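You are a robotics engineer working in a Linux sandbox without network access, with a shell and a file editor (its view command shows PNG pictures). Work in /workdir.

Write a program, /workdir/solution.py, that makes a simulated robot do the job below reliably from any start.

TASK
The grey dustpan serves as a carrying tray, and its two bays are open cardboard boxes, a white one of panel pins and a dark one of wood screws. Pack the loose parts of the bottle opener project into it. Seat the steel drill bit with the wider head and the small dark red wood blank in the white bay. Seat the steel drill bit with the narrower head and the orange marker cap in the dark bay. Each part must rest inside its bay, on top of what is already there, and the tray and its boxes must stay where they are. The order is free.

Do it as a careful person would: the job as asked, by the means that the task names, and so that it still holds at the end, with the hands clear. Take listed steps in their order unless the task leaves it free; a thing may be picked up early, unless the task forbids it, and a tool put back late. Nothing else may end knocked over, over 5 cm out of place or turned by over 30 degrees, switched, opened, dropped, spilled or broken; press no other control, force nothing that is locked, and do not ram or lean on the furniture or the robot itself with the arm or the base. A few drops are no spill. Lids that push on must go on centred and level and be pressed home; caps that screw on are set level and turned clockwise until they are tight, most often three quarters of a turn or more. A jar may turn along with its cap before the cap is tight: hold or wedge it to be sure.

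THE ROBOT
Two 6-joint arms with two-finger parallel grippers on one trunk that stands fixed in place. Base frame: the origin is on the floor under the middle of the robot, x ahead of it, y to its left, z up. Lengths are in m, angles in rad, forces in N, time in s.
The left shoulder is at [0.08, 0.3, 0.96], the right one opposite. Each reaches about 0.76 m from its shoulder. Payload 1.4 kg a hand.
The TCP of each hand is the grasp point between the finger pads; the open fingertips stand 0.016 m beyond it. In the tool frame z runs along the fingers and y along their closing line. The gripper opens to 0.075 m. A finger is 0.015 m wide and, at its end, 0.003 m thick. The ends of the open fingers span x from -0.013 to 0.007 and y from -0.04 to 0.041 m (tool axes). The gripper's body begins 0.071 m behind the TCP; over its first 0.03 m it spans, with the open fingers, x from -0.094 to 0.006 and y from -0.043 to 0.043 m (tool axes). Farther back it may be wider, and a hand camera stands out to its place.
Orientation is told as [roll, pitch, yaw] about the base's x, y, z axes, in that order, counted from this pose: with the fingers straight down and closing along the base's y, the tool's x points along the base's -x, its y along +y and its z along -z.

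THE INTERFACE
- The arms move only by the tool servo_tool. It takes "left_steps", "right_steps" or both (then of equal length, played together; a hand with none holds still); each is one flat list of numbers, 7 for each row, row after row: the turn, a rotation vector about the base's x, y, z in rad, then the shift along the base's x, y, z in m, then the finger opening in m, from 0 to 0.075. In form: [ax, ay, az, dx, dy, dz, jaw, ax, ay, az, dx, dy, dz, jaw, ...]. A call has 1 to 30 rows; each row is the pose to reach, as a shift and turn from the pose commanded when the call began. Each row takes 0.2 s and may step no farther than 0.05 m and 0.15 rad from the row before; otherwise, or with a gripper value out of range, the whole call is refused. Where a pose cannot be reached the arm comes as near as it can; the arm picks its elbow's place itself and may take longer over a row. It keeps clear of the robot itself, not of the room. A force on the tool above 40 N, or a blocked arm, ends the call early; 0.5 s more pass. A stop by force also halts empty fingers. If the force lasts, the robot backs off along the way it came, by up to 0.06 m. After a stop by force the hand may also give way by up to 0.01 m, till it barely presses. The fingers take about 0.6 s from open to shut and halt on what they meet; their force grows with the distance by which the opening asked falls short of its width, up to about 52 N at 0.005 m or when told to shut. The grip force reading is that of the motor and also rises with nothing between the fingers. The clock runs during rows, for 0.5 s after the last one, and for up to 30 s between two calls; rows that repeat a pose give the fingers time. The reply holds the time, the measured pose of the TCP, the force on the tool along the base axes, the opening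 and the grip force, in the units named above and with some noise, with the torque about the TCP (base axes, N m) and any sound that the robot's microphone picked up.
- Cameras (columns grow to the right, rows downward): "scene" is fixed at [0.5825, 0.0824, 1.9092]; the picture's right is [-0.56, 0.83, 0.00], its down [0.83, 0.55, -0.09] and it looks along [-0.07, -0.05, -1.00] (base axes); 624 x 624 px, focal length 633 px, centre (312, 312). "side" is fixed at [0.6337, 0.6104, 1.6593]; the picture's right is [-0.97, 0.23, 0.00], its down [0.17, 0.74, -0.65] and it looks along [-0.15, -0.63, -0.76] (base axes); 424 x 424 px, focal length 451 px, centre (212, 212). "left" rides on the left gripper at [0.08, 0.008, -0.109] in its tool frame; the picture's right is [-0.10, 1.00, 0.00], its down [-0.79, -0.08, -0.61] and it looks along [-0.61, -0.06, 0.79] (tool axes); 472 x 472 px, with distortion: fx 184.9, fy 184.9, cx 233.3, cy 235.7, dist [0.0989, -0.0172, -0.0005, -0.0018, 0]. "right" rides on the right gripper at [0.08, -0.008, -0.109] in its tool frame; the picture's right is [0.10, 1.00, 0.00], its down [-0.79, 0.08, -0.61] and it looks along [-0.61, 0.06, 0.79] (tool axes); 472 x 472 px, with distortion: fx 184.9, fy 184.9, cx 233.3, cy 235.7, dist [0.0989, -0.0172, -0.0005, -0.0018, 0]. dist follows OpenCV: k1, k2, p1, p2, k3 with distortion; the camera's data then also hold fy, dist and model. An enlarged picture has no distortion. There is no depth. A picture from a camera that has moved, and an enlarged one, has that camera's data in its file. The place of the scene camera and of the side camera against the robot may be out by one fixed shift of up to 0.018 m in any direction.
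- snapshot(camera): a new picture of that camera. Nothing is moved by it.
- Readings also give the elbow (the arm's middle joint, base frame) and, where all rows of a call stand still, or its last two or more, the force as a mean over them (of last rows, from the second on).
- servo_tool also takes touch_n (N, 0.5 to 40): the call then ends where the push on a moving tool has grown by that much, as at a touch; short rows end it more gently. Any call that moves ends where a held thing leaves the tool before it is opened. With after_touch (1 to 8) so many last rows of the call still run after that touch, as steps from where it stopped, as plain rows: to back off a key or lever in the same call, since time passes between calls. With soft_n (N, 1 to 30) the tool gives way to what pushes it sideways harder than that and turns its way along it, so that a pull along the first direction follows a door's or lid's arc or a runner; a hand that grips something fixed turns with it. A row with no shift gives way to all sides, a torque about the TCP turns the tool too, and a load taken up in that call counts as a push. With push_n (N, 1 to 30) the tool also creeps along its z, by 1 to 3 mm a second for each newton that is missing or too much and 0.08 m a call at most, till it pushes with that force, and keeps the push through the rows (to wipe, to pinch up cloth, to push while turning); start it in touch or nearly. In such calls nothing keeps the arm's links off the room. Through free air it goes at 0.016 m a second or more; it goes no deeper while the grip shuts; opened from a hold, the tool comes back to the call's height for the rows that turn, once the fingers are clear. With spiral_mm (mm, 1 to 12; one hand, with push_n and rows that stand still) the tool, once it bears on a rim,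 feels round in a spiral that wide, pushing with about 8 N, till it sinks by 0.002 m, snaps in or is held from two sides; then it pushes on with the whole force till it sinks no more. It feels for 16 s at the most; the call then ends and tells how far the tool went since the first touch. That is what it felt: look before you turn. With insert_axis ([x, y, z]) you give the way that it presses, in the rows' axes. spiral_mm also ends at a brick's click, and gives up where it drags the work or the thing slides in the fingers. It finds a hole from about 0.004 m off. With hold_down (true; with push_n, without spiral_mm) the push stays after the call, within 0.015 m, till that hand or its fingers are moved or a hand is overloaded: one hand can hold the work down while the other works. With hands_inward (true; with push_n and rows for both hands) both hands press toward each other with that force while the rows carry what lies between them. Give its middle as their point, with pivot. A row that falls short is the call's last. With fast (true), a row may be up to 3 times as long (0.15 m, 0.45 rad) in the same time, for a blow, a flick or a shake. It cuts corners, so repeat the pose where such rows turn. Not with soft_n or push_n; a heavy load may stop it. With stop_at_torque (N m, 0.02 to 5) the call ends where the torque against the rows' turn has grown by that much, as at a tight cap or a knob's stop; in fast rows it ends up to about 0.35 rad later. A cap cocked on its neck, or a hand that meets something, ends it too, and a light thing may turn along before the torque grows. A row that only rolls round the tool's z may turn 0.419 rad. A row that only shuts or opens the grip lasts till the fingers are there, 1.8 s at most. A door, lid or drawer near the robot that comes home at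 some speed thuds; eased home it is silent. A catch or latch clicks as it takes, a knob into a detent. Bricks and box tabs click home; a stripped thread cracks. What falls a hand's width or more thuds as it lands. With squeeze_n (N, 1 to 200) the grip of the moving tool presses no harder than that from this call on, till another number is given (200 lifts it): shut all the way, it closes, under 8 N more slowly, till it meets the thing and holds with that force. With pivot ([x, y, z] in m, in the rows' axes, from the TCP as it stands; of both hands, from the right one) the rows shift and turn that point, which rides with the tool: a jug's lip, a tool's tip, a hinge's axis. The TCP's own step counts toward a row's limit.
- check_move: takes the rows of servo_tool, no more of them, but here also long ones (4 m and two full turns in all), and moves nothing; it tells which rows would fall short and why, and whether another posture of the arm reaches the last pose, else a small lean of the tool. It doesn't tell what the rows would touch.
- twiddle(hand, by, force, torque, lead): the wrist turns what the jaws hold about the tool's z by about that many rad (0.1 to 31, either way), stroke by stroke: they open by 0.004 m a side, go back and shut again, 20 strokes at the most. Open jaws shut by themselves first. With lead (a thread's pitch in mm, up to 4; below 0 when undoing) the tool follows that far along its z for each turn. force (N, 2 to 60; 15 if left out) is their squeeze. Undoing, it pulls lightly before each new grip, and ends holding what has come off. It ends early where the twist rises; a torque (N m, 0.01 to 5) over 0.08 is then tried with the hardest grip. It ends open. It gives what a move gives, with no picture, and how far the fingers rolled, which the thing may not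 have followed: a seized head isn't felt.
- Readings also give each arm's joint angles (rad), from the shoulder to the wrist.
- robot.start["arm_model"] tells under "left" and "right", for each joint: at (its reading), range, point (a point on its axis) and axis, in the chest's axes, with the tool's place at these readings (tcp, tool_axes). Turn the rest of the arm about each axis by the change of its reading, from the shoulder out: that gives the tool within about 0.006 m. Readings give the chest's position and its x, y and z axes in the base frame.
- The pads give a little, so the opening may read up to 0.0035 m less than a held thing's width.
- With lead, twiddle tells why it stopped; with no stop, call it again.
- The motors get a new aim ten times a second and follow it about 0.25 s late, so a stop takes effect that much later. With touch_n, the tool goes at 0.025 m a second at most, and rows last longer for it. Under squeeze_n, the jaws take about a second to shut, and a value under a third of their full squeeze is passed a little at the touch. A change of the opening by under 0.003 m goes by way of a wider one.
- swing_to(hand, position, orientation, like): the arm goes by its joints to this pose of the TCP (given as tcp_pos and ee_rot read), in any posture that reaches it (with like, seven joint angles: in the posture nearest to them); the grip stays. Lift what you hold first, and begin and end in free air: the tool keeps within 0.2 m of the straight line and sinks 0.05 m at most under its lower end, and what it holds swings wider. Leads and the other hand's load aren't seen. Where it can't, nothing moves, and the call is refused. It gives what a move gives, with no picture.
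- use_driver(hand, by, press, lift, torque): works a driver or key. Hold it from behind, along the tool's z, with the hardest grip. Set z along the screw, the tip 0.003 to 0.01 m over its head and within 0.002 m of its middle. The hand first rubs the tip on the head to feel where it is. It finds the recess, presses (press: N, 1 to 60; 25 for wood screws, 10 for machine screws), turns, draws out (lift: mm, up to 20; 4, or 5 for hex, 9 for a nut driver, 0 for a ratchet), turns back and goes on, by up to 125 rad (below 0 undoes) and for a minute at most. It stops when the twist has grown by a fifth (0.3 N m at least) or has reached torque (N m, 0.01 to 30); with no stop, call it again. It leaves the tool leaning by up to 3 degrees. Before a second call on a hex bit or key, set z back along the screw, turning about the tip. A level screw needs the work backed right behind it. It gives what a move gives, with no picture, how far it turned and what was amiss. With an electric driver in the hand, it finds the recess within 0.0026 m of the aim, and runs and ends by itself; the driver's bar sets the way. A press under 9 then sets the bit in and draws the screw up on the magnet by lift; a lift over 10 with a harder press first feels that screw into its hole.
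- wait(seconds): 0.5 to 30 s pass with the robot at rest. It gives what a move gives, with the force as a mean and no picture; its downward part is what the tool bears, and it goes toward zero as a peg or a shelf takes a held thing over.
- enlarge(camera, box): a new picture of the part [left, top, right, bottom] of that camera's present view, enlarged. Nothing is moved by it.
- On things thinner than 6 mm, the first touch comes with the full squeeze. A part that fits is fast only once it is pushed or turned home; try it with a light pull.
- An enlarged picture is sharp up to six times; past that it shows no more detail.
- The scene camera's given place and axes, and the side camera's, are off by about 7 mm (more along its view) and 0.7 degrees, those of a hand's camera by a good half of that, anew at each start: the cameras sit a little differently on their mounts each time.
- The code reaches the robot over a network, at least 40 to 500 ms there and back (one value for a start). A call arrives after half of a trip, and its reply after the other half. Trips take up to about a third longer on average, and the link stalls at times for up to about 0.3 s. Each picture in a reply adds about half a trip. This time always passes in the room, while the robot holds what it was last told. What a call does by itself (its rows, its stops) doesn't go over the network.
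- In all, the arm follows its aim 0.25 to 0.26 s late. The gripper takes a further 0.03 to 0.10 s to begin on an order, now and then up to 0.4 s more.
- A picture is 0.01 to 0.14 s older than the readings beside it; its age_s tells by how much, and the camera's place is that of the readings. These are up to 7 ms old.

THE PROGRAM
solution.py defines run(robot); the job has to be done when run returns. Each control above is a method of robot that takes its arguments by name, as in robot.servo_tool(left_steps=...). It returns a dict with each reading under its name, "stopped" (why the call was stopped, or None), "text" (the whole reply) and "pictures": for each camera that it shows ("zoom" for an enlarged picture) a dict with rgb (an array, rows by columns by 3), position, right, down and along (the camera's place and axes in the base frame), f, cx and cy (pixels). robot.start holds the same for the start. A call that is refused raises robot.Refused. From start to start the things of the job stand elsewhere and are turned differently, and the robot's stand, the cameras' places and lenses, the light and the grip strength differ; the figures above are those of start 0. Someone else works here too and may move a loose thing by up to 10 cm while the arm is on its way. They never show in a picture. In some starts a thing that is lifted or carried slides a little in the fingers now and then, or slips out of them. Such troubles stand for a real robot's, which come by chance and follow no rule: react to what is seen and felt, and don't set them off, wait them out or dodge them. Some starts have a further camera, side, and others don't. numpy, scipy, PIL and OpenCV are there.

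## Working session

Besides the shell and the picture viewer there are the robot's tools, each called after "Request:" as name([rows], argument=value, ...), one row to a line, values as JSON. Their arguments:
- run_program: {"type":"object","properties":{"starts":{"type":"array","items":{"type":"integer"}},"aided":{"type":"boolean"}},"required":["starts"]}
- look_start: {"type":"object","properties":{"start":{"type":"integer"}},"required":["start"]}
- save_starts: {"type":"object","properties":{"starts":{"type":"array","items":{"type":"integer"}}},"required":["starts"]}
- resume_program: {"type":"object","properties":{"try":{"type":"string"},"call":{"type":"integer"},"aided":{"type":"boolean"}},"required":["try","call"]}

Start 0 reads:
time: 0.0
left_tcp_pos: [0.3983, 0.3, 0.8849]
left_ee_rot: [0.008, -0.005, -0.009]
left_force: [0.1, 0.4, -0.7]
left_ft_torque: [0.01, -0.02, -0.01]
left_gripper_width: 0.075
left_grip_force: 0.0
left_joint angles: [0.003, 0.466, 0.0, 1.628, 1.042, 1.58, -0.005]
left_elbow: [0.1989, 0.299, 1.196]
right_tcp_pos: [0.3966, -0.3005, 0.8842]
right_ee_rot: [0.005, 0.002, 0.002]
right_force: [-0.8, -0.7, -0.1]
right_ft_torque: [0.06, 0.03, -0.01]
right_gripper_width: 0.075
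right_grip_force: 0.1
right_joint angles: [-0.003, 0.468, 0.0, 1.628, 1.047, 1.566, -0.005]
right_elbow: [0.199, -0.2998, 1.196]
chest position: [-0.0002, 0.0001, 0.96]
chest axes: [[1.0, 0.0, 0.0], [0.0, 1.0, 0.0], [0.0, 0.0, 1.0]]
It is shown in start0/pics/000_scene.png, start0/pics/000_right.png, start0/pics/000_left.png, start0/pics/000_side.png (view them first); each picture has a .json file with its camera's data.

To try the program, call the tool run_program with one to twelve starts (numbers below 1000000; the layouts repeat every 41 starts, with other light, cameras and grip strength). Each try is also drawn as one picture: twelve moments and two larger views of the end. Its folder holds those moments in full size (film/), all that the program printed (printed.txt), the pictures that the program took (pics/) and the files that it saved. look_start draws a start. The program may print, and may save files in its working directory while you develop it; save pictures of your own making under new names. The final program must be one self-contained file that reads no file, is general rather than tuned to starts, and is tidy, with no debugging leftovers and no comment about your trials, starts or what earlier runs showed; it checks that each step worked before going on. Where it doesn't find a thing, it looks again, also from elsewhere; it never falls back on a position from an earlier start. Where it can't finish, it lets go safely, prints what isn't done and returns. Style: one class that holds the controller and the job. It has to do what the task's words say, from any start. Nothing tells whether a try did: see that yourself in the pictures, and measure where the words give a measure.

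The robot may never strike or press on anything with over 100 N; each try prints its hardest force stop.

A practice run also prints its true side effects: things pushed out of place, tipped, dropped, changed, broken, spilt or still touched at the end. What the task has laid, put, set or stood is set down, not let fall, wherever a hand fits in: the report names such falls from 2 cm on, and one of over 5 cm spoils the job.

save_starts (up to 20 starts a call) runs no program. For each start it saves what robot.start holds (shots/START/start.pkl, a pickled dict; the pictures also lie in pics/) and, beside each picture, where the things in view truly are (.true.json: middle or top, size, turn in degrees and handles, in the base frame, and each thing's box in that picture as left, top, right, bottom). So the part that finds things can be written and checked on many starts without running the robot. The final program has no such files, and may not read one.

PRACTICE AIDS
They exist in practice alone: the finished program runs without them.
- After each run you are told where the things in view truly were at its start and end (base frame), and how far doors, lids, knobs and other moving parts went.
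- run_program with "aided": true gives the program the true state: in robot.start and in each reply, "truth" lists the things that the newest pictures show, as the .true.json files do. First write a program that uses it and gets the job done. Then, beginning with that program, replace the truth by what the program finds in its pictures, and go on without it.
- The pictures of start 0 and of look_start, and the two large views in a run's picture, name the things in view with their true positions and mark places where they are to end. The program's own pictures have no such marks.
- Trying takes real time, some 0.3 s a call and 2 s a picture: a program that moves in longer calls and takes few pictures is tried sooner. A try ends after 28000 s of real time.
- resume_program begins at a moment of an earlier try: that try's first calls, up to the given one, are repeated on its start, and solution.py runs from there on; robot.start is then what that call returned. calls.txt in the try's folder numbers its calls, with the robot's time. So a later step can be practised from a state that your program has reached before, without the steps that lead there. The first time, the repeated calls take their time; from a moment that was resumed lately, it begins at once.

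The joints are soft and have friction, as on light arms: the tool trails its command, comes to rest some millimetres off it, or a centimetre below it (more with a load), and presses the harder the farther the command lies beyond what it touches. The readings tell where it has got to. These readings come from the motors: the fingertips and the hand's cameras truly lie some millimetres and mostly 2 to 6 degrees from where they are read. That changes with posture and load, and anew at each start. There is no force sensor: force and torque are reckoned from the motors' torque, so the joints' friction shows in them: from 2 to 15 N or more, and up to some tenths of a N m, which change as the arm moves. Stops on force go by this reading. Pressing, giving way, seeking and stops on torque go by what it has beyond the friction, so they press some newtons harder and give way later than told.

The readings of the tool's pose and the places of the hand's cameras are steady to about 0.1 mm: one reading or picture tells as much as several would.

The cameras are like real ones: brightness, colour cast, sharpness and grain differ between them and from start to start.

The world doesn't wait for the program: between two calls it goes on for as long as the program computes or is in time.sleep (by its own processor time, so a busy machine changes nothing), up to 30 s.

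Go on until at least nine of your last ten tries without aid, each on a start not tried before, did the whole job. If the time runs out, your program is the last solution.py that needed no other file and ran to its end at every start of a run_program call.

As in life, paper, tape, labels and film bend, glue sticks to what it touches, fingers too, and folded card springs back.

```bash
cd /workdir && ls -laR . | head -50 && cat start0/pics/*.json; nproc; free -g; python3 -c "import numpy, scipy, cv2, PIL; print(numpy.__version__, scipy.__version__, cv2.__version__, PIL.__version__)"; pip list 2>/dev/null
```

```text
.:
total 16
drwxr-xr-x  4 agent agent 4096 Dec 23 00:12 .
drwxr-xr-x 22 root  root  4096 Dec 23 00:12 ..
drwxr-xr-x  2 agent agent 4096 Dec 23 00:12 pics
drwxr-xr-x  3 agent agent 4096 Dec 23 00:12 start0

./pics:
total 8
drwxr-xr-x 2 agent agent 4096 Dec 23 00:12 .
drwxr-xr-x 4 agent agent 4096 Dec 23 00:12 ..

./start0:
total 12
drwxr-xr-x 3 agent agent 4096 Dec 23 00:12 .
drwxr-xr-x 4 agent agent 4096 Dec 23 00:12 ..
drwxr-xr-x 2 agent agent 4096 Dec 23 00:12 pics

./start0/pics:
total 1612
drwxr-xr-x 2 agent agent   4096 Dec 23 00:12 .
drwxr-xr-x 3 agent agent   4096 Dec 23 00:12 ..
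-rw-r--r-- 1 agent agent    279 Jan  1  1970 000_left.json
-rw-r--r-- 1 agent agent 281511 Jan  1  1970 000_left.png
-rw-r--r-- 1 agent agent    276 Jan  1  1970 000_right.json
-rw-r--r-- 1 agent agent 310162 Jan  1  1970 000_right.png
-rw-r--r-- 1 agent agent    197 Jan  1  1970 000_scene.json
-rw-r--r-- 1 agent agent 727685 Jan  1  1970 000_scene.png
-rw-r--r-- 1 agent agent    196 Jan  1  1970 000_side.json
-rw-r--r-- 1 agent agent 302587 Jan  1  1970 000_side.png
{"position": [0.3165, 0.3071, 0.9941], "right": [0.1054, 0.9944, 0.0086], "down": [0.7831, -0.0884, 0.6155], "along": [0.6129, -0.0582, -0.7881], "f": 184.9, "cx": 233.3, "cy": 235.7, "fy": 184.9, "dist": [0.0989, -0.0172, -0.0005, -0.0018, 0], "model": "radial", "age_s": 0.042}{"position": [0.3176, -0.3075, 0.9941], "right": [-0.0995, 0.995, 0.0051], "down": [0.788, 0.0756, 0.611], "along": [0.6076, 0.0648, -0.7916], "f": 184.9, "cx": 233.3, "cy": 235.7, "fy": 184.9, "dist": [0.0989, -0.0172, -0.0005, -0.0018, 0], "model": "radial", "age_s": 0.033}{"position": [0.5825, 0.0824, 1.9092], "right": [-0.5568, 0.8307, 0.0], "down": [0.8273, 0.5545, -0.0903], "along": [-0.075, -0.0503, -0.9959], "f": 632.8, "cx": 312.0, "cy": 312.0, "age_s": 0.068}{"position": [0.6337, 0.6104, 1.6593], "right": [-0.974, 0.2265, 0.0], "down": [0.173, 0.7442, -0.6451], "along": [-0.1461, -0.6283, -0.7641], "f": 451.2, "cx": 212.0, "cy": 212.0, "age_s": 0.098}2
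               total        used        free      shared  buff/cache   available
Mem:               3           0           3           0           0           3
Swap:              0           0           0
2.3.5 1.16.1 4.12.0 12.3.0
```

View /workdir/start0/pics/000_scene.png

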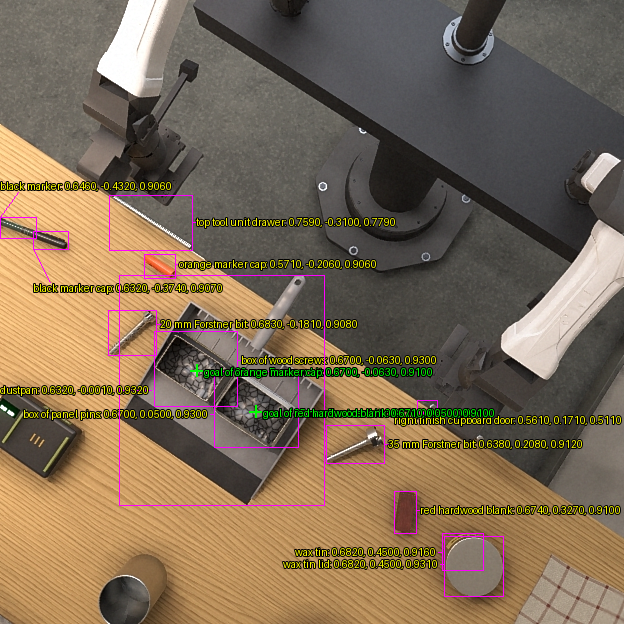

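View /workdir/start0/pics/000_right.png

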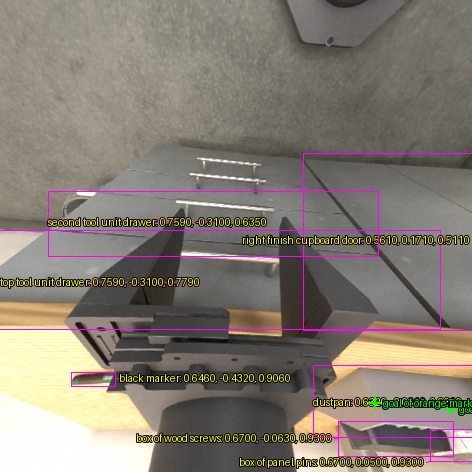

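View /workdir/start0/pics/000_left.png

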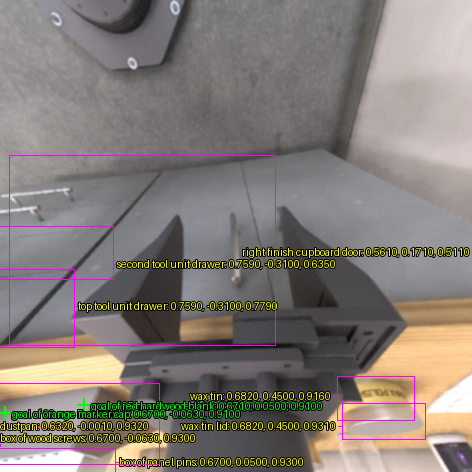

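View /workdir/start0/pics/000_side.png

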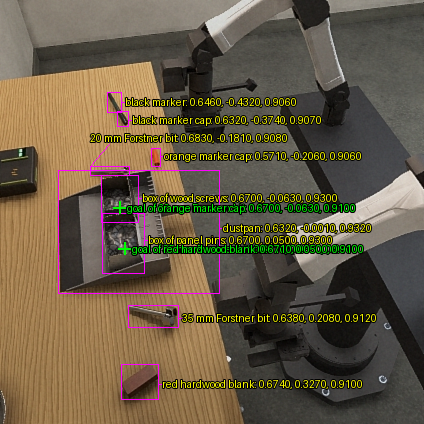

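Request:
save_starts(starts=[0,1,2,3,4,5,6,7,8,9,10,11,12,13,14,15,16,17,18,19])

```text
shots/0: start.pkl, pics/000_scene.true.json, pics/000_right.true.json, pics/000_left.true.json, pics/000_side.true.json
shots/1: start.pkl, pics/000_scene.true.json, pics/000_right.true.json, pics/000_left.true.json, pics/000_side.true.json
shots/2: start.pkl, pics/000_scene.true.json, pics/000_right.true.json, pics/000_left.true.json, pics/000_side.true.json
shots/3: start.pkl, pics/000_scene.true.json, pics/000_right.true.json, pics/000_left.true.json, pics/000_side.true.json
shots/4: start.pkl, pics/000_scene.true.json, pics/000_right.true.json, pics/000_left.true.json, pics/000_side.true.json
shots/5: start.pkl, pics/000_scene.true.json, pics/000_right.true.json, pics/000_left.true.json, pics/000_side.true.json
shots/6: start.pkl, pics/000_scene.true.json, pics/000_right.true.json, pics/000_left.true.json, pics/000_side.true.json
shots/7: start.pkl, pics/000_scene.true.json, pics/000_right.true.json, pics/000_left.true.json, pics/000_side.true.json
shots/8: start.pkl, pics/000_scene.true.json, pics/000_right.true.json, pics/000_left.true.json, pics/000_side.true.json
shots/9: start.pkl, pics/000_scene.true.json, pics/000_right.true.json, pics/000_left.true.json, pics/000_side.true.json
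shots/10: start.pkl, pics/000_scene.true.json, pics/000_right.true.json, pics/000_left.true.json, pics/000_side.true.json
shots/11: start.pkl, pics/000_scene.true.json, pics/000_right.true.json, pics/000_left.true.json, pics/000_side.true.json
shots/12: start.pkl, pics/000_scene.true.json, pics/000_right.true.json, pics/000_left.true.json, pics/000_side.true.json
shots/13: start.pkl, pics/000_scene.true.json, pics/000_right.true.json, pics/000_left.true.json, pics/000_side.true.json
shots/14: start.pkl, pics/000_scene.true.json, pics/000_right.true.json, pics/000_left.true.json, pics/000_side.true.json
shots/15: start.pkl, pics/000_scene.true.json, pics/000_right.true.json, pics/000_left.true.json, pics/000_side.true.json
shots/16: start.pkl, pics/000_scene.true.json, pics/000_right.true.json, pics/000_left.true.json, pics/000_side.true.json
shots/17: start.pkl, pics/000_scene.true.json, pics/000_right.true.json, pics/000_left.true.json, pics/000_side.true.json
shots/18: start.pkl, pics/000_scene.true.json, pics/000_right.true.json, pics/000_left.true.json, pics/000_side.true.json
shots/19: start.pkl, pics/000_scene.true.json, pics/000_right.true.json, pics/000_left.true.json, pics/000_side.true.json
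```

```bash
cd /workdir && ls shots/0 shots/0/pics; cat shots/0/pics/000_scene.true.json; python3 -c "
import pickle
d=pickle.load(open('shots/0/start.pkl','rb'))
for k,v in d.items():
    if k=='pictures':
        for c,p in v.items(): print(c,{a:(b.shape if a=='rgb' else b) for a,b in p.items()})
    else: print(repr(k),':',v)
"
```

```text
shots/0:
pics
start.pkl

shots/0/pics:
000_left.json
000_left.png
000_left.true.json
000_right.json
000_right.png
000_right.true.json
000_scene.json
000_scene.png
000_scene.true.json
000_side.json
000_side.png
000_side.true.json
{"time_s": 0.0, "things": [{"name": "35 mm Forstner bit", "centre": [0.638, 0.208, 0.912], "size": [0.035, 0.035, 0.091], "yaw": -90.0, "tilt": 99, "foot_top_z": [0.884, 0.94], "box": [326, 425, 384, 463]}, {"name": "box of panel pins", "centre": [0.67, 0.05, 0.93], "size": [0.112, 0.072, 0.052], "yaw": -90.0, "tilt": 0, "foot_top_z": [0.903, 0.956], "box": [214, 371, 298, 447]}, {"name": "red hardwood blank", "centre": [0.674, 0.327, 0.91], "size": [0.056, 0.022, 0.021], "yaw": 24.0, "tilt": 0, "foot_top_z": [0.9, 0.921], "box": [394, 491, 416, 533]}, {"name": "20 mm Forstner bit", "centre": [0.683, -0.181, 0.908], "size": [0.02, 0.02, 0.091], "yaw": -90.0, "tilt": 94, "foot_top_z": [0.893, 0.923], "box": [108, 310, 156, 355]}, {"name": "box of wood screws", "centre": [0.67, -0.063, 0.93], "size": [0.112, 0.072, 0.052], "yaw": -90.0, "tilt": 0, "foot_top_z": [0.903, 0.956], "box": [154, 331, 237, 406]}, {"name": "orange marker cap", "centre": [0.571, -0.206, 0.906], "size": [0.016, 0.014, 0.052], "yaw": 0.0, "tilt": 90, "foot_top_z": [0.897, 0.916], "box": [144, 254, 175, 278]}, {"name": "black marker cap", "centre": [0.632, -0.374, 0.907], "size": [0.016, 0.014, 0.052], "yaw": -167.0, "tilt": 90, "foot_top_z":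 [0.897, 0.916], "box": [33, 231, 68, 249]}, {"name": "black marker", "centre": [0.646, -0.432, 0.906], "size": [0.012, 0.012, 0.128], "yaw": -167.0, "tilt": 90, "foot_top_z": [0.898, 0.914], "box": [0, 217, 36, 238]}, {"name": "wax tin", "centre": [0.682, 0.45, 0.916], "size": [0.08, 0.08, 0.033], "yaw": -90.0, "tilt": 0, "foot_top_z": [0.9, 0.933], "box": [442, 533, 483, 570]}, {"name": "wax tin lid", "centre": [0.682, 0.45, 0.931], "size": [0.087, 0.085, 0.01], "yaw": -90.0, "tilt": 0, "foot_top_z": [0.926, 0.936], "box": [444, 536, 503, 596]}, {"name": "top tool unit drawer", "centre": [0.759, -0.31, 0.779], "handles": [[0.514, -0.31, 0.797]], "moves": "slides", "axis": [-1.0, 0.0, 0.0], "now": 0.0, "shut_open": [0.0, 0.475], "box": [109, 195, 192, 250]}, {"name": "dustpan", "centre": [0.632, -0.001, 0.932], "size": [0.343, 0.245, 0.064], "yaw": 0.0, "tilt": 0, "foot_top_z": [0.9, 0.964], "handles": [[0.514, -0.001, 0.949]], "box": [119, 275, 324, 505]}, {"name": "right finish cupboard door", "centre": [0.561, 0.171, 0.511], "handles": [[0.514, 0.294, 0.747]], "moves": "turns", "axis": [0.0, 0.0, 1.0], "pivot": [0.552, 0.002, 0.509], "now": 0.0, "shut_open": [0.0, 108.0], "box": [417, 400, 437, 412]}, {"name": "second tool unit drawer", "centre": [0.759, -0.31, 0.635], "handles": [[0.514, -0.31, 0.653]], "moves": "slides", "axis": [-1.0, 0.0, 0.0], "now": 0.0, "shut_open": [0.0, 0.475]}]}'stopped' : None
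'text' : time: 0.0
left_tcp_pos: [0.3983, 0.3, 0.8849]
left_ee_rot: [0.008, -0.005, -0.009]
left_force: [0.1, 0.4, -0.7]
left_ft_torque: [0.01, -0.02, -0.01]
left_gripper_width: 0.075
left_grip_force: 0.0
left_joint angles: [0.003, 0.466, 0.0, 1.628, 1.042, 1.58, -0.005]
left_elbow: [0.1989, 0.299, 1.196]
right_tcp_pos: [0.3966, -0.3005, 0.8842]
right_ee_rot: [0.005, 0.002, 0.002]
right_force: [-0.8, -0.7, -0.1]
right_ft_torque: [0.06, 0.03, -0.01]
right_gripper_width: 0.075
right_grip_force: 0.1
right_joint angles: [-0.003, 0.468, 0.0, 1.628, 1.047, 1.566, -0.005]
right_elbow: [0.199, -0.2998, 1.196]
chest position: [-0.0002, 0.0001, 0.96]
chest axes: [[1.0, 0.0, 0.0], [0.0, 1.0, 0.0], [0.0, 0.0, 1.0]]
'time' : 0.0
'left_tcp_pos' : [0.3983, 0.3, 0.8849]
'left_ee_rot' : [0.008, -0.005, -0.009]
'left_force' : [0.1, 0.4, -0.7]
'left_ft_torque' : [0.01, -0.02, -0.01]
'left_gripper_width' : 0.075
'left_grip_force' : 0.0
'left_joint angles' : [0.003, 0.466, 0.0, 1.628, 1.042, 1.58, -0.005]
'left_elbow' : [0.1989, 0.299, 1.196]
'right_tcp_pos' : [0.3966, -0.3005, 0.8842]
'right_ee_rot' : [0.005, 0.002, 0.002]
'right_force' : [-0.8, -0.7, -0.1]
'right_ft_torque' : [0.06, 0.03, -0.01]
'right_gripper_width' : 0.075
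'right_grip_force' : 0.1
'right_joint angles' : [-0.003, 0.468, 0.0, 1.628, 1.047, 1.566, -0.005]
'right_elbow' : [0.199, -0.2998, 1.196]
'chest position' : [-0.0002, 0.0001, 0.96]
'chest axes' : [[1.0, 0.0, 0.0], [0.0, 1.0, 0.0], [0.0, 0.0, 1.0]]
scene {'position': array([0.5825, 0.0824, 1.9092]), 'right': array([-0.5568,  0.8307,  0.    ]), 'down': array([ 0.8273,  0.5545, -0.0903]), 'along': array([-0.075 , -0.0503, -0.9959]), 'f': 632.8, 'cx': 312.0, 'cy': 312.0, 'age_s': 0.068, 'rgb': (624, 624, 3)}
right {'position': array([ 0.3176, -0.3075,  0.9941]), 'right': array([-0.0995,  0.995 ,  0.0051]), 'down': array([0.788 , 0.0756, 0.611 ]), 'along': array([ 0.6076,  0.0648, -0.7916]), 'f': 184.9, 'cx': 233.3, 'cy': 235.7, 'fy': 184.9, 'dist': array([ 0.0989, -0.0172, -0.0005, -0.0018,  0.    ]), 'model': 'radial', 'age_s': 0.033, 'rgb': (472, 472, 3)}
left {'position': array([0.3165, 0.3071, 0.9941]), 'right': array([0.1054, 0.9944, 0.0086]), 'down': array([ 0.7831, -0.0884,  0.6155]), 'along': array([ 0.6129, -0.0582, -0.7881]), 'f': 184.9, 'cx': 233.3, 'cy': 235.7, 'fy': 184.9, 'dist': array([ 0.0989, -0.0172, -0.0005, -0.0018,  0.    ]), 'model': 'radial', 'age_s': 0.042, 'rgb': (472, 472, 3)}
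side {'position': array([0.6337, 0.6104, 1.6593]), 'right': array([-0.974 ,  0.2265,  0.    ]), 'down': array([ 0.173 ,  0.7442, -0.6451]), 'along': array([-0.1461, -0.6283, -0.7641]), 'f': 451.2, 'cx': 212.0, 'cy': 212.0, 'age_s': 0.098, 'rgb': (424, 424, 3)}
'arm_model' : {'left': {'at': [0.00436, 0.46688, 0.0, 1.62769, 1.04179, 1.579, -0.00454], 'range': [[-2.58309, 3.01942], [-1.53589, 2.05949], [0.0, 0.0], [0.03491, 3.05433], [-1.53589, 1.53589], [0.03491, 3.10669], [-2.05949, 2.05949]], 'point': [[0.06, 0.3, -0.0409], [0.08, 0.2999, 0.0], [0.08, 0.2999, 0.0], [0.1988, 0.2994, 0.2358], [0.441, 0.2983, 0.1652], [0.4809, 0.2982, 0.0914], [0.4416, 0.2986, 0.0559]], 'axis': [[0.0, 0.0, -1.0], [0.0043, 1.0, 0.0], [0.0, 0.0, 0.0], [0.0043, 1.0, 0.0], [0.0043, 1.0, 0.0], [1.0, -0.0043, 0.0053], [-0.0054, -0.0082, 1.0]], 'slides': [False, False, False, False, False, False, False], 'tcp': [0.3983, 0.3001, -0.0753], 'tool_axes': [[-0.9999, 0.0088, -0.0053], [0.0088, 0.9999, 0.0083], [0.0054, 0.0082, -1.0]]}, 'right': {'at': [-0.00367, 0.46792, 0.0, 1.62892, 1.04667, 1.56504, -0.00506], 'range': [[-2.58309, 3.01942], [-1.53589, 2.05949], [0.0, 0.0], [0.03491, 3.05433], [-1.53589, 1.53589], [0.03491, 3.10669], [-2.05949, 2.05949]], 'point': [[0.06, -0.3, -0.0409], [0.08, -0.3, 0.0], [0.08, -0.3, 0.0], [0.1991, -0.3005, 0.2356], [0.4411, -0.3014, 0.1645], [0.4804, -0.3016, 0.0904], [0.4408, -0.3012, 0.0552]], 'axis': [[0.0, 0.0, 1.0], [0.0037, 1.0, 0.0], [0.0, 0.0, 0.0], [0.0037, 1.0, 0.0], [0.0037, 1.0, 0.0], [-1.0, 0.0037, 0.002], [-0.002, 0.0057, -1.0]], 'slides': [False, False, False, False, False, False, False], 'tcp': [0.3966, -0.3005, -0.0757], 'tool_axes': [[-1.0, -0.0013, 0.002], [-0.0013, 1.0, 0.0057], [-0.002, 0.0057, -1.0]]}}
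```

```bash
cd /workdir && mkdir -p dev && cat > dev/summ.py <<'E'
import pickle,json,sys,glob,numpy as np
for s in sorted(int(x.split('/')[1]) for x in glob.glob('shots/*')):
    d=pickle.load(open(f'shots/{s}/start.pkl','rb'))
    th={}
    for f in glob.glob(f'shots/{s}/pics/*.true.json'):
        for t in json.load(open(f))['things']: th[t['name']]=t
    p=d['pictures']
    print('==',s,list(p),'scene',p['scene']['position'],p['scene']['along'],p['scene']['f'],p['scene']['rgb'].shape,'chest',d['chest position'],d['left_tcp_pos'],d['right_tcp_pos'], p['left']['f'],p['left']['rgb'].shape)
    for n in ['dustpan','box of panel pins','box of wood screws']+[k for k in th if 'Forstner' in k or 'blank' in k or 'orange' in k]:
        t=th.get(n)
        print('   ',n,t and (t['centre'],t['size'],t['yaw'],t['tilt']))
    print('    others',[k for k in th if not('Forstner' in k or 'blank' in k or 'orange' in k or 'box of' in k or 'dustpan' in k or 'drawer' in k or 'door' in k)])
E
python3 dev/summ.py
```

```text
== 0 ['scene', 'right', 'left', 'side'] scene [0.5825 0.0824 1.9092] [-0.075  -0.0503 -0.9959] 632.8 (624, 624, 3) chest [-0.0002, 0.0001, 0.96] [0.3983, 0.3, 0.8849] [0.3966, -0.3005, 0.8842] 184.9 (472, 472, 3)
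    dustpan ([0.632, -0.001, 0.932], [0.343, 0.245, 0.064], 0.0, 0)
    box of panel pins ([0.67, 0.05, 0.93], [0.112, 0.072, 0.052], -90.0, 0)
    box of wood screws ([0.67, -0.063, 0.93], [0.112, 0.072, 0.052], -90.0, 0)
    35 mm Forstner bit ([0.638, 0.208, 0.912], [0.035, 0.035, 0.091], -90.0, 99)
    red hardwood blank ([0.674, 0.327, 0.91], [0.056, 0.022, 0.021], 24.0, 0)
    20 mm Forstner bit ([0.683, -0.181, 0.908], [0.02, 0.02, 0.091], -90.0, 94)
    orange marker cap ([0.571, -0.206, 0.906], [0.016, 0.014, 0.052], 0.0, 90)
    others ['black marker cap', 'black marker', 'wax tin', 'wax tin lid']
== 1 ['scene', 'right', 'left', 'side'] scene [0.4376 0.1621 1.8765] [ 0.0796 -0.2373 -0.9682] 651.5 (624, 624, 3) chest [-0.0, 0.0002, 0.96] [0.3984, 0.2975, 0.886] [0.3982, -0.3003, 0.8846] 184.9 (472, 472, 3)
    dustpan ([0.582, -0.101, 0.932], [0.343, 0.245, 0.064], 0.0, 0)
    box of panel pins ([0.62, -0.05, 0.93], [0.112, 0.072, 0.052], -90.0, 0)
    box of wood screws ([0.62, -0.163, 0.93], [0.112, 0.072, 0.052], -90.0, 0)
    35 mm Forstner bit ([0.588, 0.108, 0.912], [0.035, 0.035, 0.091], -90.0, 99)
    red hardwood blank ([0.597, 0.193, 0.91], [0.056, 0.022, 0.021], 71.0, 0)
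    20 mm Forstner bit ([0.633, -0.281, 0.908], [0.02, 0.02, 0.091], -90.0, 94)
    orange marker cap ([0.521, -0.306, 0.906], [0.016, 0.014, 0.052], 0.0, 90)
    others ['wax tin', 'wax tin lid', 'black marker cap', 'black marker', 'cotton rag', 'battery charger']
== 2 ['scene', 'right', 'left', 'side'] scene [0.1089 0.0371 1.8457] [ 0.4161 -0.0043 -0.9093] 677.0 (624, 624, 3) chest [-0.0002, 0.0001, 0.96] [0.3054, 0.3003, 0.8847] [0.3065, -0.3025, 0.8846] 184.9 (472, 472, 3)
    dustpan ([0.532, -0.001, 0.932], [0.343, 0.245, 0.064], 0.0, 0)
    box of panel pins ([0.57, 0.05, 0.93], [0.112, 0.072, 0.052], -90.0, 0)
    box of wood screws ([0.57, -0.063, 0.93], [0.112, 0.072, 0.052], -90.0, 0)
    35 mm Forstner bit ([0.538, 0.208, 0.912], [0.035, 0.035, 0.091], -90.0, 99)
    red hardwood blank ([0.507, 0.314, 0.91], [0.056, 0.022, 0.021], 59.0, 0)
    20 mm Forstner bit ([0.583, -0.181, 0.908], [0.02, 0.02, 0.091], -90.0, 94)
    orange marker cap ([0.471, -0.206, 0.906], [0.016, 0.014, 0.052], 0.0, 90)
    others ['black marker cap', 'black marker', 'wax tin', 'wax tin lid']
== 3 ['scene', 'right', 'left', 'side'] scene [0.5071 0.2372 1.8797] [-0.1212 -0.1709 -0.9778] 554.5 (624, 624, 3) chest [0.0, 0.0001, 0.9601] [0.306, 0.3015, 0.885] [0.3061, -0.3025, 0.8843] 184.9 (472, 472, 3)
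    dustpan ([0.482, 0.049, 0.932], [0.343, 0.245, 0.064], 0.0, 0)
    box of panel pins ([0.52, 0.1, 0.93], [0.112, 0.072, 0.052], -90.0, 0)
    box of wood screws ([0.52, -0.013, 0.93], [0.112, 0.072, 0.052], -90.0, 0)
    35 mm Forstner bit ([0.488, 0.258, 0.912], [0.035, 0.035, 0.091], -90.0, 99)
    red hardwood blank ([0.698, 0.268, 0.91], [0.056, 0.022, 0.021], 26.0, 0)
    20 mm Forstner bit ([0.533, -0.131, 0.908], [0.02, 0.02, 0.091], -90.0, 94)
    orange marker cap ([0.421, -0.156, 0.906], [0.016, 0.014, 0.052], 0.0, 90)
    others ['black marker cap', 'black marker', 'wax tin', 'wax tin lid']
== 4 ['scene', 'right', 'left', 'side'] scene [ 0.5819 -0.0317  1.8705] [-0.1272  0.0497 -0.9906] 598.7 (624, 624, 3) chest [-0.0, 0.0, 0.9601] [0.3972, 0.2998, 0.8842] [0.396, -0.297, 0.8841] 184.9 (472, 472, 3)
    dustpan ([0.582, -0.051, 0.932], [0.343, 0.245, 0.064], 0.0, 0)
    box of panel pins ([0.62, 0.0, 0.93], [0.112, 0.072, 0.052], -90.0, 0)
    box of wood screws ([0.62, -0.113, 0.93], [0.112, 0.072, 0.052], -90.0, 0)
    35 mm Forstner bit ([0.588, 0.158, 0.912], [0.035, 0.035, 0.091], -90.0, 99)
    red hardwood blank ([0.583, 0.267, 0.91], [0.056, 0.022, 0.021], 76.0, 0)
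    20 mm Forstner bit ([0.633, -0.231, 0.908], [0.02, 0.02, 0.091], -90.0, 94)
    orange marker cap ([0.521, -0.256, 0.906], [0.016, 0.014, 0.052], 0.0, 90)
    others ['black marker cap', 'wax tin', 'wax tin lid', 'black marker', 'cotton rag']
== 5 ['scene', 'right', 'left', 'side'] scene [ 0.7285 -0.0905  1.8479] [-0.2698  0.1411 -0.9525] 548.5 (624, 624, 3) chest [-0.0002, 0.0, 0.9599] [0.3975, 0.3028, 0.8852] [0.3971, -0.3008, 0.8841] 184.9 (472, 472, 3)
    dustpan ([0.582, -0.051, 0.932], [0.343, 0.245, 0.064], 0.0, 0)
    box of panel pins ([0.62, 0.0, 0.93], [0.112, 0.072, 0.052], -90.0, 0)
    box of wood screws ([0.62, -0.113, 0.93], [0.112, 0.072, 0.052], -90.0, 0)
    35 mm Forstner bit ([0.588, 0.158, 0.912], [0.035, 0.035, 0.091], -90.0, 99)
    red hardwood blank ([0.648, 0.305, 0.91], [0.056, 0.022, 0.021], -131.0, 0)
    20 mm Forstner bit ([0.633, -0.231, 0.908], [0.02, 0.02, 0.091], -90.0, 94)
    orange marker cap ([0.521, -0.256, 0.906], [0.016, 0.014, 0.052], 0.0, 90)
    others ['black marker cap', 'wax tin', 'wax tin lid', 'black marker', 'cotton rag']
== 6 ['scene', 'right', 'left', 'side'] scene [0.659  0.2935 1.8586] [-0.1874 -0.2633 -0.9463] 576.5 (624, 624, 3) chest [0.0003, 0.0001, 0.96] [0.3991, 0.3006, 0.8857] [0.3971, -0.2977, 0.8842] 184.9 (472, 472, 3)
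    dustpan ([0.582, -0.001, 0.932], [0.343, 0.245, 0.064], 0.0, 0)
    box of panel pins ([0.62, 0.05, 0.93], [0.112, 0.072, 0.052], -90.0, 0)
    box of wood screws ([0.62, -0.063, 0.93], [0.112, 0.072, 0.052], -90.0, 0)
    35 mm Forstner bit ([0.588, 0.208, 0.912], [0.035, 0.035, 0.091], -90.0, 99)
    red hardwood blank ([0.677, 0.355, 0.91], [0.056, 0.022, 0.021], -24.0, 0)
    20 mm Forstner bit ([0.633, -0.181, 0.908], [0.02, 0.02, 0.091], -90.0, 94)
    orange marker cap ([0.521, -0.206, 0.906], [0.016, 0.014, 0.052], 0.0, 90)
    others ['black marker cap', 'black marker', 'wax tin', 'wax tin lid', 'cotton rag']
== 7 ['scene', 'right', 'left', 'side'] scene [ 0.619  -0.0963  1.8936] [-0.1451  0.0268 -0.9891] 782.2 (624, 624, 3) chest [0.0001, 0.0001, 0.96] [0.3967, 0.2998, 0.8852] [0.3938, -0.3036, 0.8846] 184.9 (472, 472, 3)
    dustpan ([0.632, -0.101, 0.932], [0.343, 0.245, 0.064], 0.0, 0)
    box of panel pins ([0.67, -0.05, 0.93], [0.112, 0.072, 0.052], -90.0, 0)
    box of wood screws ([0.67, -0.163, 0.93], [0.112, 0.072, 0.052], -90.0, 0)
    35 mm Forstner bit ([0.638, 0.108, 0.912], [0.035, 0.035, 0.091], -90.0, 99)
    red hardwood blank ([0.555, 0.103, 0.91], [0.056, 0.022, 0.021], -64.0, 0)
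    20 mm Forstner bit ([0.683, -0.281, 0.908], [0.02, 0.02, 0.091], -90.0, 94)
    orange marker cap ([0.571, -0.306, 0.906], [0.016, 0.014, 0.052], 0.0, 90)
    others ['black marker cap', 'wax tin', 'wax tin lid', 'black marker', 'cotton rag']
== 8 ['scene', 'right', 'left', 'side'] scene [0.4389 0.284  1.8401] [ 0.0041 -0.2943 -0.9557] 716.7 (624, 624, 3) chest [-0.0001, 0.0, 0.9601] [0.3033, 0.3017, 0.885] [0.3071, -0.3003, 0.8843] 184.9 (472, 472, 3)
    dustpan ([0.482, 0.049, 0.932], [0.343, 0.245, 0.064], 0.0, 0)
    box of panel pins ([0.52, 0.1, 0.93], [0.112, 0.072, 0.052], -90.0, 0)
    box of wood screws ([0.52, -0.013, 0.93], [0.112, 0.072, 0.052], -90.0, 0)
    35 mm Forstner bit ([0.488, 0.258, 0.912], [0.035, 0.035, 0.091], -90.0, 99)
    red hardwood blank ([0.662, 0.23, 0.91], [0.056, 0.022, 0.021], 90.0, 0)
    20 mm Forstner bit ([0.533, -0.131, 0.908], [0.02, 0.02, 0.091], -90.0, 94)
    orange marker cap ([0.421, -0.156, 0.906], [0.016, 0.014, 0.052], 0.0, 90)
    others ['black marker cap', 'black marker', 'wax tin', 'wax tin lid']
== 9 ['scene', 'right', 'left', 'side'] scene [ 0.5282 -0.1995  1.8691] [-0.1225  0.26   -0.9578] 647.2 (624, 624, 3) chest [0.0001, 0.0, 0.9601] [0.3024, 0.3002, 0.8904] [0.3063, -0.2997, 0.8843] 184.9 (472, 472, 3)
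    dustpan ([0.532, -0.001, 0.932], [0.343, 0.245, 0.064], 0.0, 0)
    box of panel pins ([0.57, 0.05, 0.93], [0.112, 0.072, 0.052], -90.0, 0)
    box of wood screws ([0.57, -0.063, 0.93], [0.112, 0.072, 0.052], -90.0, 0)
    35 mm Forstner bit ([0.538, 0.208, 0.912], [0.035, 0.035, 0.091], -90.0, 99)
    red hardwood blank ([0.651, 0.212, 0.91], [0.056, 0.022, 0.021], 118.0, 0)
    20 mm Forstner bit ([0.583, -0.181, 0.908], [0.02, 0.02, 0.091], -90.0, 94)
    orange marker cap ([0.471, -0.206, 0.906], [0.016, 0.014, 0.052], 0.0, 90)
    others ['black marker cap', 'black marker', 'wax tin', 'wax tin lid']
== 10 ['scene', 'right', 'left', 'side'] scene [ 0.5445 -0.0835  1.8989] [-0.1206  0.1454 -0.982 ] 576.6 (624, 624, 3) chest [-0.0001, 0.0001, 0.96] [0.3081, 0.3003, 0.8852] [0.3064, -0.2989, 0.8839] 184.9 (472, 472, 3)
    dustpan ([0.532, -0.001, 0.932], [0.343, 0.245, 0.064], 0.0, 0)
    box of panel pins ([0.57, 0.05, 0.93], [0.112, 0.072, 0.052], -90.0, 0)
    box of wood screws ([0.57, -0.063, 0.93], [0.112, 0.072, 0.052], -90.0, 0)
    35 mm Forstner bit ([0.538, 0.208, 0.912], [0.035, 0.035, 0.091], -90.0, 99)
    red hardwood blank ([0.69, 0.232, 0.91], [0.056, 0.022, 0.021], 2.0, 0)
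    20 mm Forstner bit ([0.583, -0.181, 0.908], [0.02, 0.02, 0.091], -90.0, 94)
    orange marker cap ([0.471, -0.206, 0.906], [0.016, 0.014, 0.052], 0.0, 90)
    others ['black marker cap', 'black marker', 'wax tin', 'wax tin lid']
== 11 ['scene', 'right', 'left', 'side'] scene [ 0.6841 -0.1842  1.8306] [-0.2461  0.198  -0.9488] 594.0 (624, 624, 3) chest [-0.0001, -0.0001, 0.96] [0.3965, 0.3001, 0.8847] [0.3964, -0.3008, 0.8844] 184.9 (472, 472, 3)
    dustpan ([0.582, -0.051, 0.932], [0.343, 0.245, 0.064], 0.0, 0)
    box of panel pins ([0.62, 0.0, 0.93], [0.112, 0.072, 0.052], -90.0, 0)
    box of wood screws ([0.62, -0.113, 0.93], [0.112, 0.072, 0.052], -90.0, 0)
    35 mm Forstner bit ([0.588, 0.158, 0.912], [0.035, 0.035, 0.091], -90.0, 99)
    red hardwood blank ([0.607, 0.264, 0.91], [0.056, 0.022, 0.021], 62.0, 0)
    20 mm Forstner bit ([0.633, -0.231, 0.908], [0.02, 0.02, 0.091], -90.0, 94)
    orange marker cap ([0.521, -0.256, 0.906], [0.016, 0.014, 0.052], 0.0, 90)
    others ['black marker cap', 'wax tin', 'wax tin lid', 'black marker', 'cotton rag']
== 12 ['scene', 'right', 'left', 'side'] scene [0.5973 0.2429 1.8545] [-0.1343 -0.2851 -0.9491] 617.5 (624, 624, 3) chest [0.0001, 0.0, 0.96] [0.3978, 0.2994, 0.8848] [0.3987, -0.2973, 0.8844] 184.9 (472, 472, 3)
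    dustpan ([0.582, -0.101, 0.932], [0.343, 0.245, 0.064], 0.0, 0)
    box of panel pins ([0.62, -0.05, 0.93], [0.112, 0.072, 0.052], -90.0, 0)
    box of wood screws ([0.62, -0.163, 0.93], [0.112, 0.072, 0.052], -90.0, 0)
    35 mm Forstner bit ([0.588, 0.108, 0.912], [0.035, 0.035, 0.091], -90.0, 99)
    red hardwood blank ([0.726, 0.238, 0.91], [0.056, 0.022, 0.021], 179.0, 0)
    20 mm Forstner bit ([0.633, -0.281, 0.908], [0.02, 0.02, 0.091], -90.0, 94)
    orange marker cap ([0.521, -0.306, 0.906], [0.016, 0.014, 0.052], 0.0, 90)
    others ['wax tin', 'wax tin lid', 'black marker cap', 'black marker', 'cotton rag', 'battery charger']
== 13 ['scene', 'right', 'left', 'side'] scene [ 0.6927 -0.0548  1.8788] [-0.3037  0.0865 -0.9488] 749.9 (624, 624, 3) chest [-0.0, -0.0, 0.9602] [0.3058, 0.2977, 0.8851] [0.3061, -0.3015, 0.8842] 184.9 (472, 472, 3)
    dustpan ([0.532, -0.001, 0.932], [0.343, 0.245, 0.064], 0.0, 0)
    box of panel pins ([0.57, 0.05, 0.93], [0.112, 0.072, 0.052], -90.0, 0)
    box of wood screws ([0.57, -0.063, 0.93], [0.112, 0.072, 0.052], -90.0, 0)
    35 mm Forstner bit ([0.538, 0.208, 0.912], [0.035, 0.035, 0.091], -90.0, 99)
    red hardwood blank ([0.704, 0.174, 0.91], [0.056, 0.022, 0.021], 176.0, 0)
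    20 mm Forstner bit ([0.583, -0.181, 0.908], [0.02, 0.02, 0.091], -90.0, 94)
    orange marker cap ([0.471, -0.206, 0.906], [0.016, 0.014, 0.052], 0.0, 90)
    others ['black marker cap', 'black marker', 'wax tin', 'wax tin lid']
== 14 ['scene', 'right', 'left', 'side'] scene [0.3121 0.0848 1.8917] [ 0.1284 -0.1342 -0.9826] 615.7 (624, 624, 3) chest [0.0, -0.0, 0.9599] [0.3055, 0.3029, 0.8854] [0.3071, -0.3028, 0.8848] 184.9 (472, 472, 3)
    dustpan ([0.532, -0.101, 0.932], [0.343, 0.245, 0.064], 0.0, 0)
    box of panel pins ([0.57, -0.05, 0.93], [0.112, 0.072, 0.052], -90.0, 0)
    box of wood screws ([0.57, -0.163, 0.93], [0.112, 0.072, 0.052], -90.0, 0)
    35 mm Forstner bit ([0.538, 0.108, 0.912], [0.035, 0.035, 0.091], -90.0, 99)
    red hardwood blank ([0.543, 0.251, 0.91], [0.056, 0.022, 0.021], -148.0, 0)
    20 mm Forstner bit ([0.583, -0.281, 0.908], [0.02, 0.02, 0.091], -90.0, 94)
    orange marker cap ([0.471, -0.306, 0.906], [0.016, 0.014, 0.052], 0.0, 90)
    others ['black marker cap', 'wax tin', 'wax tin lid', 'black marker', 'cotton rag']
== 15 ['scene', 'right', 'left', 'side'] scene [ 0.4119 -0.0508  1.8877] [ 0.1239  0.0625 -0.9903] 572.7 (624, 624, 3) chest [-0.0001, 0.0, 0.9601] [0.3963, 0.3032, 0.8852] [0.3941, -0.3017, 0.8846] 184.9 (472, 472, 3)
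    dustpan ([0.582, -0.051, 0.932], [0.343, 0.245, 0.064], 0.0, 0)
    box of panel pins ([0.62, 0.0, 0.93], [0.112, 0.072, 0.052], -90.0, 0)
    box of wood screws ([0.62, -0.113, 0.93], [0.112, 0.072, 0.052], -90.0, 0)
    35 mm Forstner bit ([0.588, 0.158, 0.912], [0.035, 0.035, 0.091], -90.0, 99)
    red hardwood blank ([0.768, 0.184, 0.91], [0.056, 0.022, 0.021], -76.0, 0)
    20 mm Forstner bit ([0.633, -0.231, 0.908], [0.02, 0.02, 0.091], -90.0, 94)
    orange marker cap ([0.521, -0.256, 0.906], [0.016, 0.014, 0.052], 0.0, 90)
    others ['black marker cap', 'wax tin', 'wax tin lid', 'black marker', 'cotton rag']
== 16 ['scene', 'right', 'left', 'side'] scene [0.6842 0.0967 1.8549] [-0.2349 -0.1245 -0.964 ] 640.0 (624, 624, 3) chest [-0.0, 0.0001, 0.9601] [0.3945, 0.3022, 0.8898] [0.3978, -0.3022, 0.8843] 184.9 (472, 472, 3)
    dustpan ([0.582, -0.051, 0.932], [0.343, 0.245, 0.064], 0.0, 0)
    box of panel pins ([0.62, 0.0, 0.93], [0.112, 0.072, 0.052], -90.0, 0)
    box of wood screws ([0.62, -0.113, 0.93], [0.112, 0.072, 0.052], -90.0, 0)
    35 mm Forstner bit ([0.588, 0.158, 0.912], [0.035, 0.035, 0.091], -90.0, 99)
    red hardwood blank ([0.684, 0.258, 0.91], [0.056, 0.022, 0.021], 111.0, 0)
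    20 mm Forstner bit ([0.633, -0.231, 0.908], [0.02, 0.02, 0.091], -90.0, 94)
    orange marker cap ([0.521, -0.256, 0.906], [0.016, 0.014, 0.052], 0.0, 90)
    others ['black marker cap', 'wax tin', 'wax tin lid', 'black marker', 'cotton rag']
== 17 ['scene', 'right', 'left', 'side'] scene [0.7069 0.2153 1.8473] [-0.2989 -0.2812 -0.9119] 673.5 (624, 624, 3) chest [-0.0002, 0.0, 0.96] [0.3024, 0.2979, 0.8914] [0.3058, -0.2979, 0.8845] 184.9 (472, 472, 3)
    dustpan ([0.532, -0.101, 0.932], [0.343, 0.245, 0.064], 0.0, 0)
    box of panel pins ([0.57, -0.05, 0.93], [0.112, 0.072, 0.052], -90.0, 0)
    box of wood screws ([0.57, -0.163, 0.93], [0.112, 0.072, 0.052], -90.0, 0)
    35 mm Forstner bit ([0.538, 0.108, 0.912], [0.035, 0.035, 0.091], -90.0, 99)
    red hardwood blank ([0.697, 0.139, 0.91], [0.056, 0.022, 0.021], -112.0, 0)
    20 mm Forstner bit ([0.583, -0.281, 0.908], [0.02, 0.02, 0.091], -90.0, 94)
    orange marker cap ([0.471, -0.306, 0.906], [0.016, 0.014, 0.052], 0.0, 90)
    others ['wax tin', 'black marker cap', 'wax tin lid', 'black marker', 'cotton rag']
== 18 ['scene', 'right', 'left', 'side'] scene [0.3198 0.2    1.848 ] [ 0.2372 -0.2284 -0.9442] 532.3 (624, 624, 3) chest [0.0, -0.0001, 0.96] [0.398, 0.3032, 0.8852] [0.3941, -0.301, 0.8845] 184.9 (472, 472, 3)
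    dustpan ([0.582, -0.051, 0.932], [0.343, 0.245, 0.064], 0.0, 0)
    box of panel pins ([0.62, 0.0, 0.93], [0.112, 0.072, 0.052], -90.0, 0)
    box of wood screws ([0.62, -0.113, 0.93], [0.112, 0.072, 0.052], -90.0, 0)
    35 mm Forstner bit ([0.588, 0.158, 0.912], [0.035, 0.035, 0.091], -90.0, 99)
    red hardwood blank ([0.714, 0.274, 0.91], [0.056, 0.022, 0.021], -14.0, 0)
    20 mm Forstner bit ([0.633, -0.231, 0.908], [0.02, 0.02, 0.091], -90.0, 94)
    orange marker cap ([0.521, -0.256, 0.906], [0.016, 0.014, 0.052], 0.0, 90)
    others ['black marker cap', 'wax tin', 'wax tin lid', 'black marker', 'cotton rag']
== 19 ['scene', 'right', 'left', 'side'] scene [0.4125 0.1729 1.865 ] [ 0.1107 -0.2363 -0.9654] 639.8 (624, 624, 3) chest [-0.0, 0.0001, 0.9599] [0.3969, 0.3008, 0.8854] [0.3967, -0.3005, 0.8847] 184.9 (472, 472, 3)
    dustpan ([0.582, -0.051, 0.932], [0.343, 0.245, 0.064], 0.0, 0)
    box of panel pins ([0.62, 0.0, 0.93], [0.112, 0.072, 0.052], -90.0, 0)
    box of wood screws ([0.62, -0.113, 0.93], [0.112, 0.072, 0.052], -90.0, 0)
    35 mm Forstner bit ([0.588, 0.158, 0.912], [0.035, 0.035, 0.091], -90.0, 99)
    red hardwood blank ([0.733, 0.13, 0.91], [0.056, 0.022, 0.021], -80.0, 0)
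    20 mm Forstner bit ([0.633, -0.231, 0.908], [0.02, 0.02, 0.091], -90.0, 94)
    orange marker cap ([0.521, -0.256, 0.906], [0.016, 0.014, 0.052], 0.0, 90)
    others ['black marker cap', 'wax tin', 'wax tin lid', 'black marker', 'cotton rag']
```

```bash
cd /workdir && cat > dev/mont.py <<'E'
import pickle,sys,numpy as np,cv2
cam=sys.argv[1]; ss=[int(x) for x in sys.argv[3:]]
ims=[]
for s in ss:
    d=pickle.load(open(f'shots/{s}/start.pkl','rb'))
    im=d['pictures'][cam]['rgb'][:,:,::-1].copy() if cam in d['pictures'] else np.zeros((624,624,3),np.uint8)
    im=cv2.resize(im,(624,624))
    cv2.putText(im,str(s),(5,25),0,0.9,(0,255,0),2)
    ims.append(im)
while len(ims)%3: ims.append(ims[0]*0)
cv2.imwrite(sys.argv[2],np.vstack([np.hstack(ims[i:i+3]) for i in range(0,len(ims),3)]))
E
python3 dev/mont.py scene dev/m0.png 0 1 2 3 4 5; python3 dev/mont.py scene dev/m1.png 6 7 8 9 10 11;python3 dev/mont.py scene dev/m2.png 12 13 14 15 16 17
```

```text
(no output)
```

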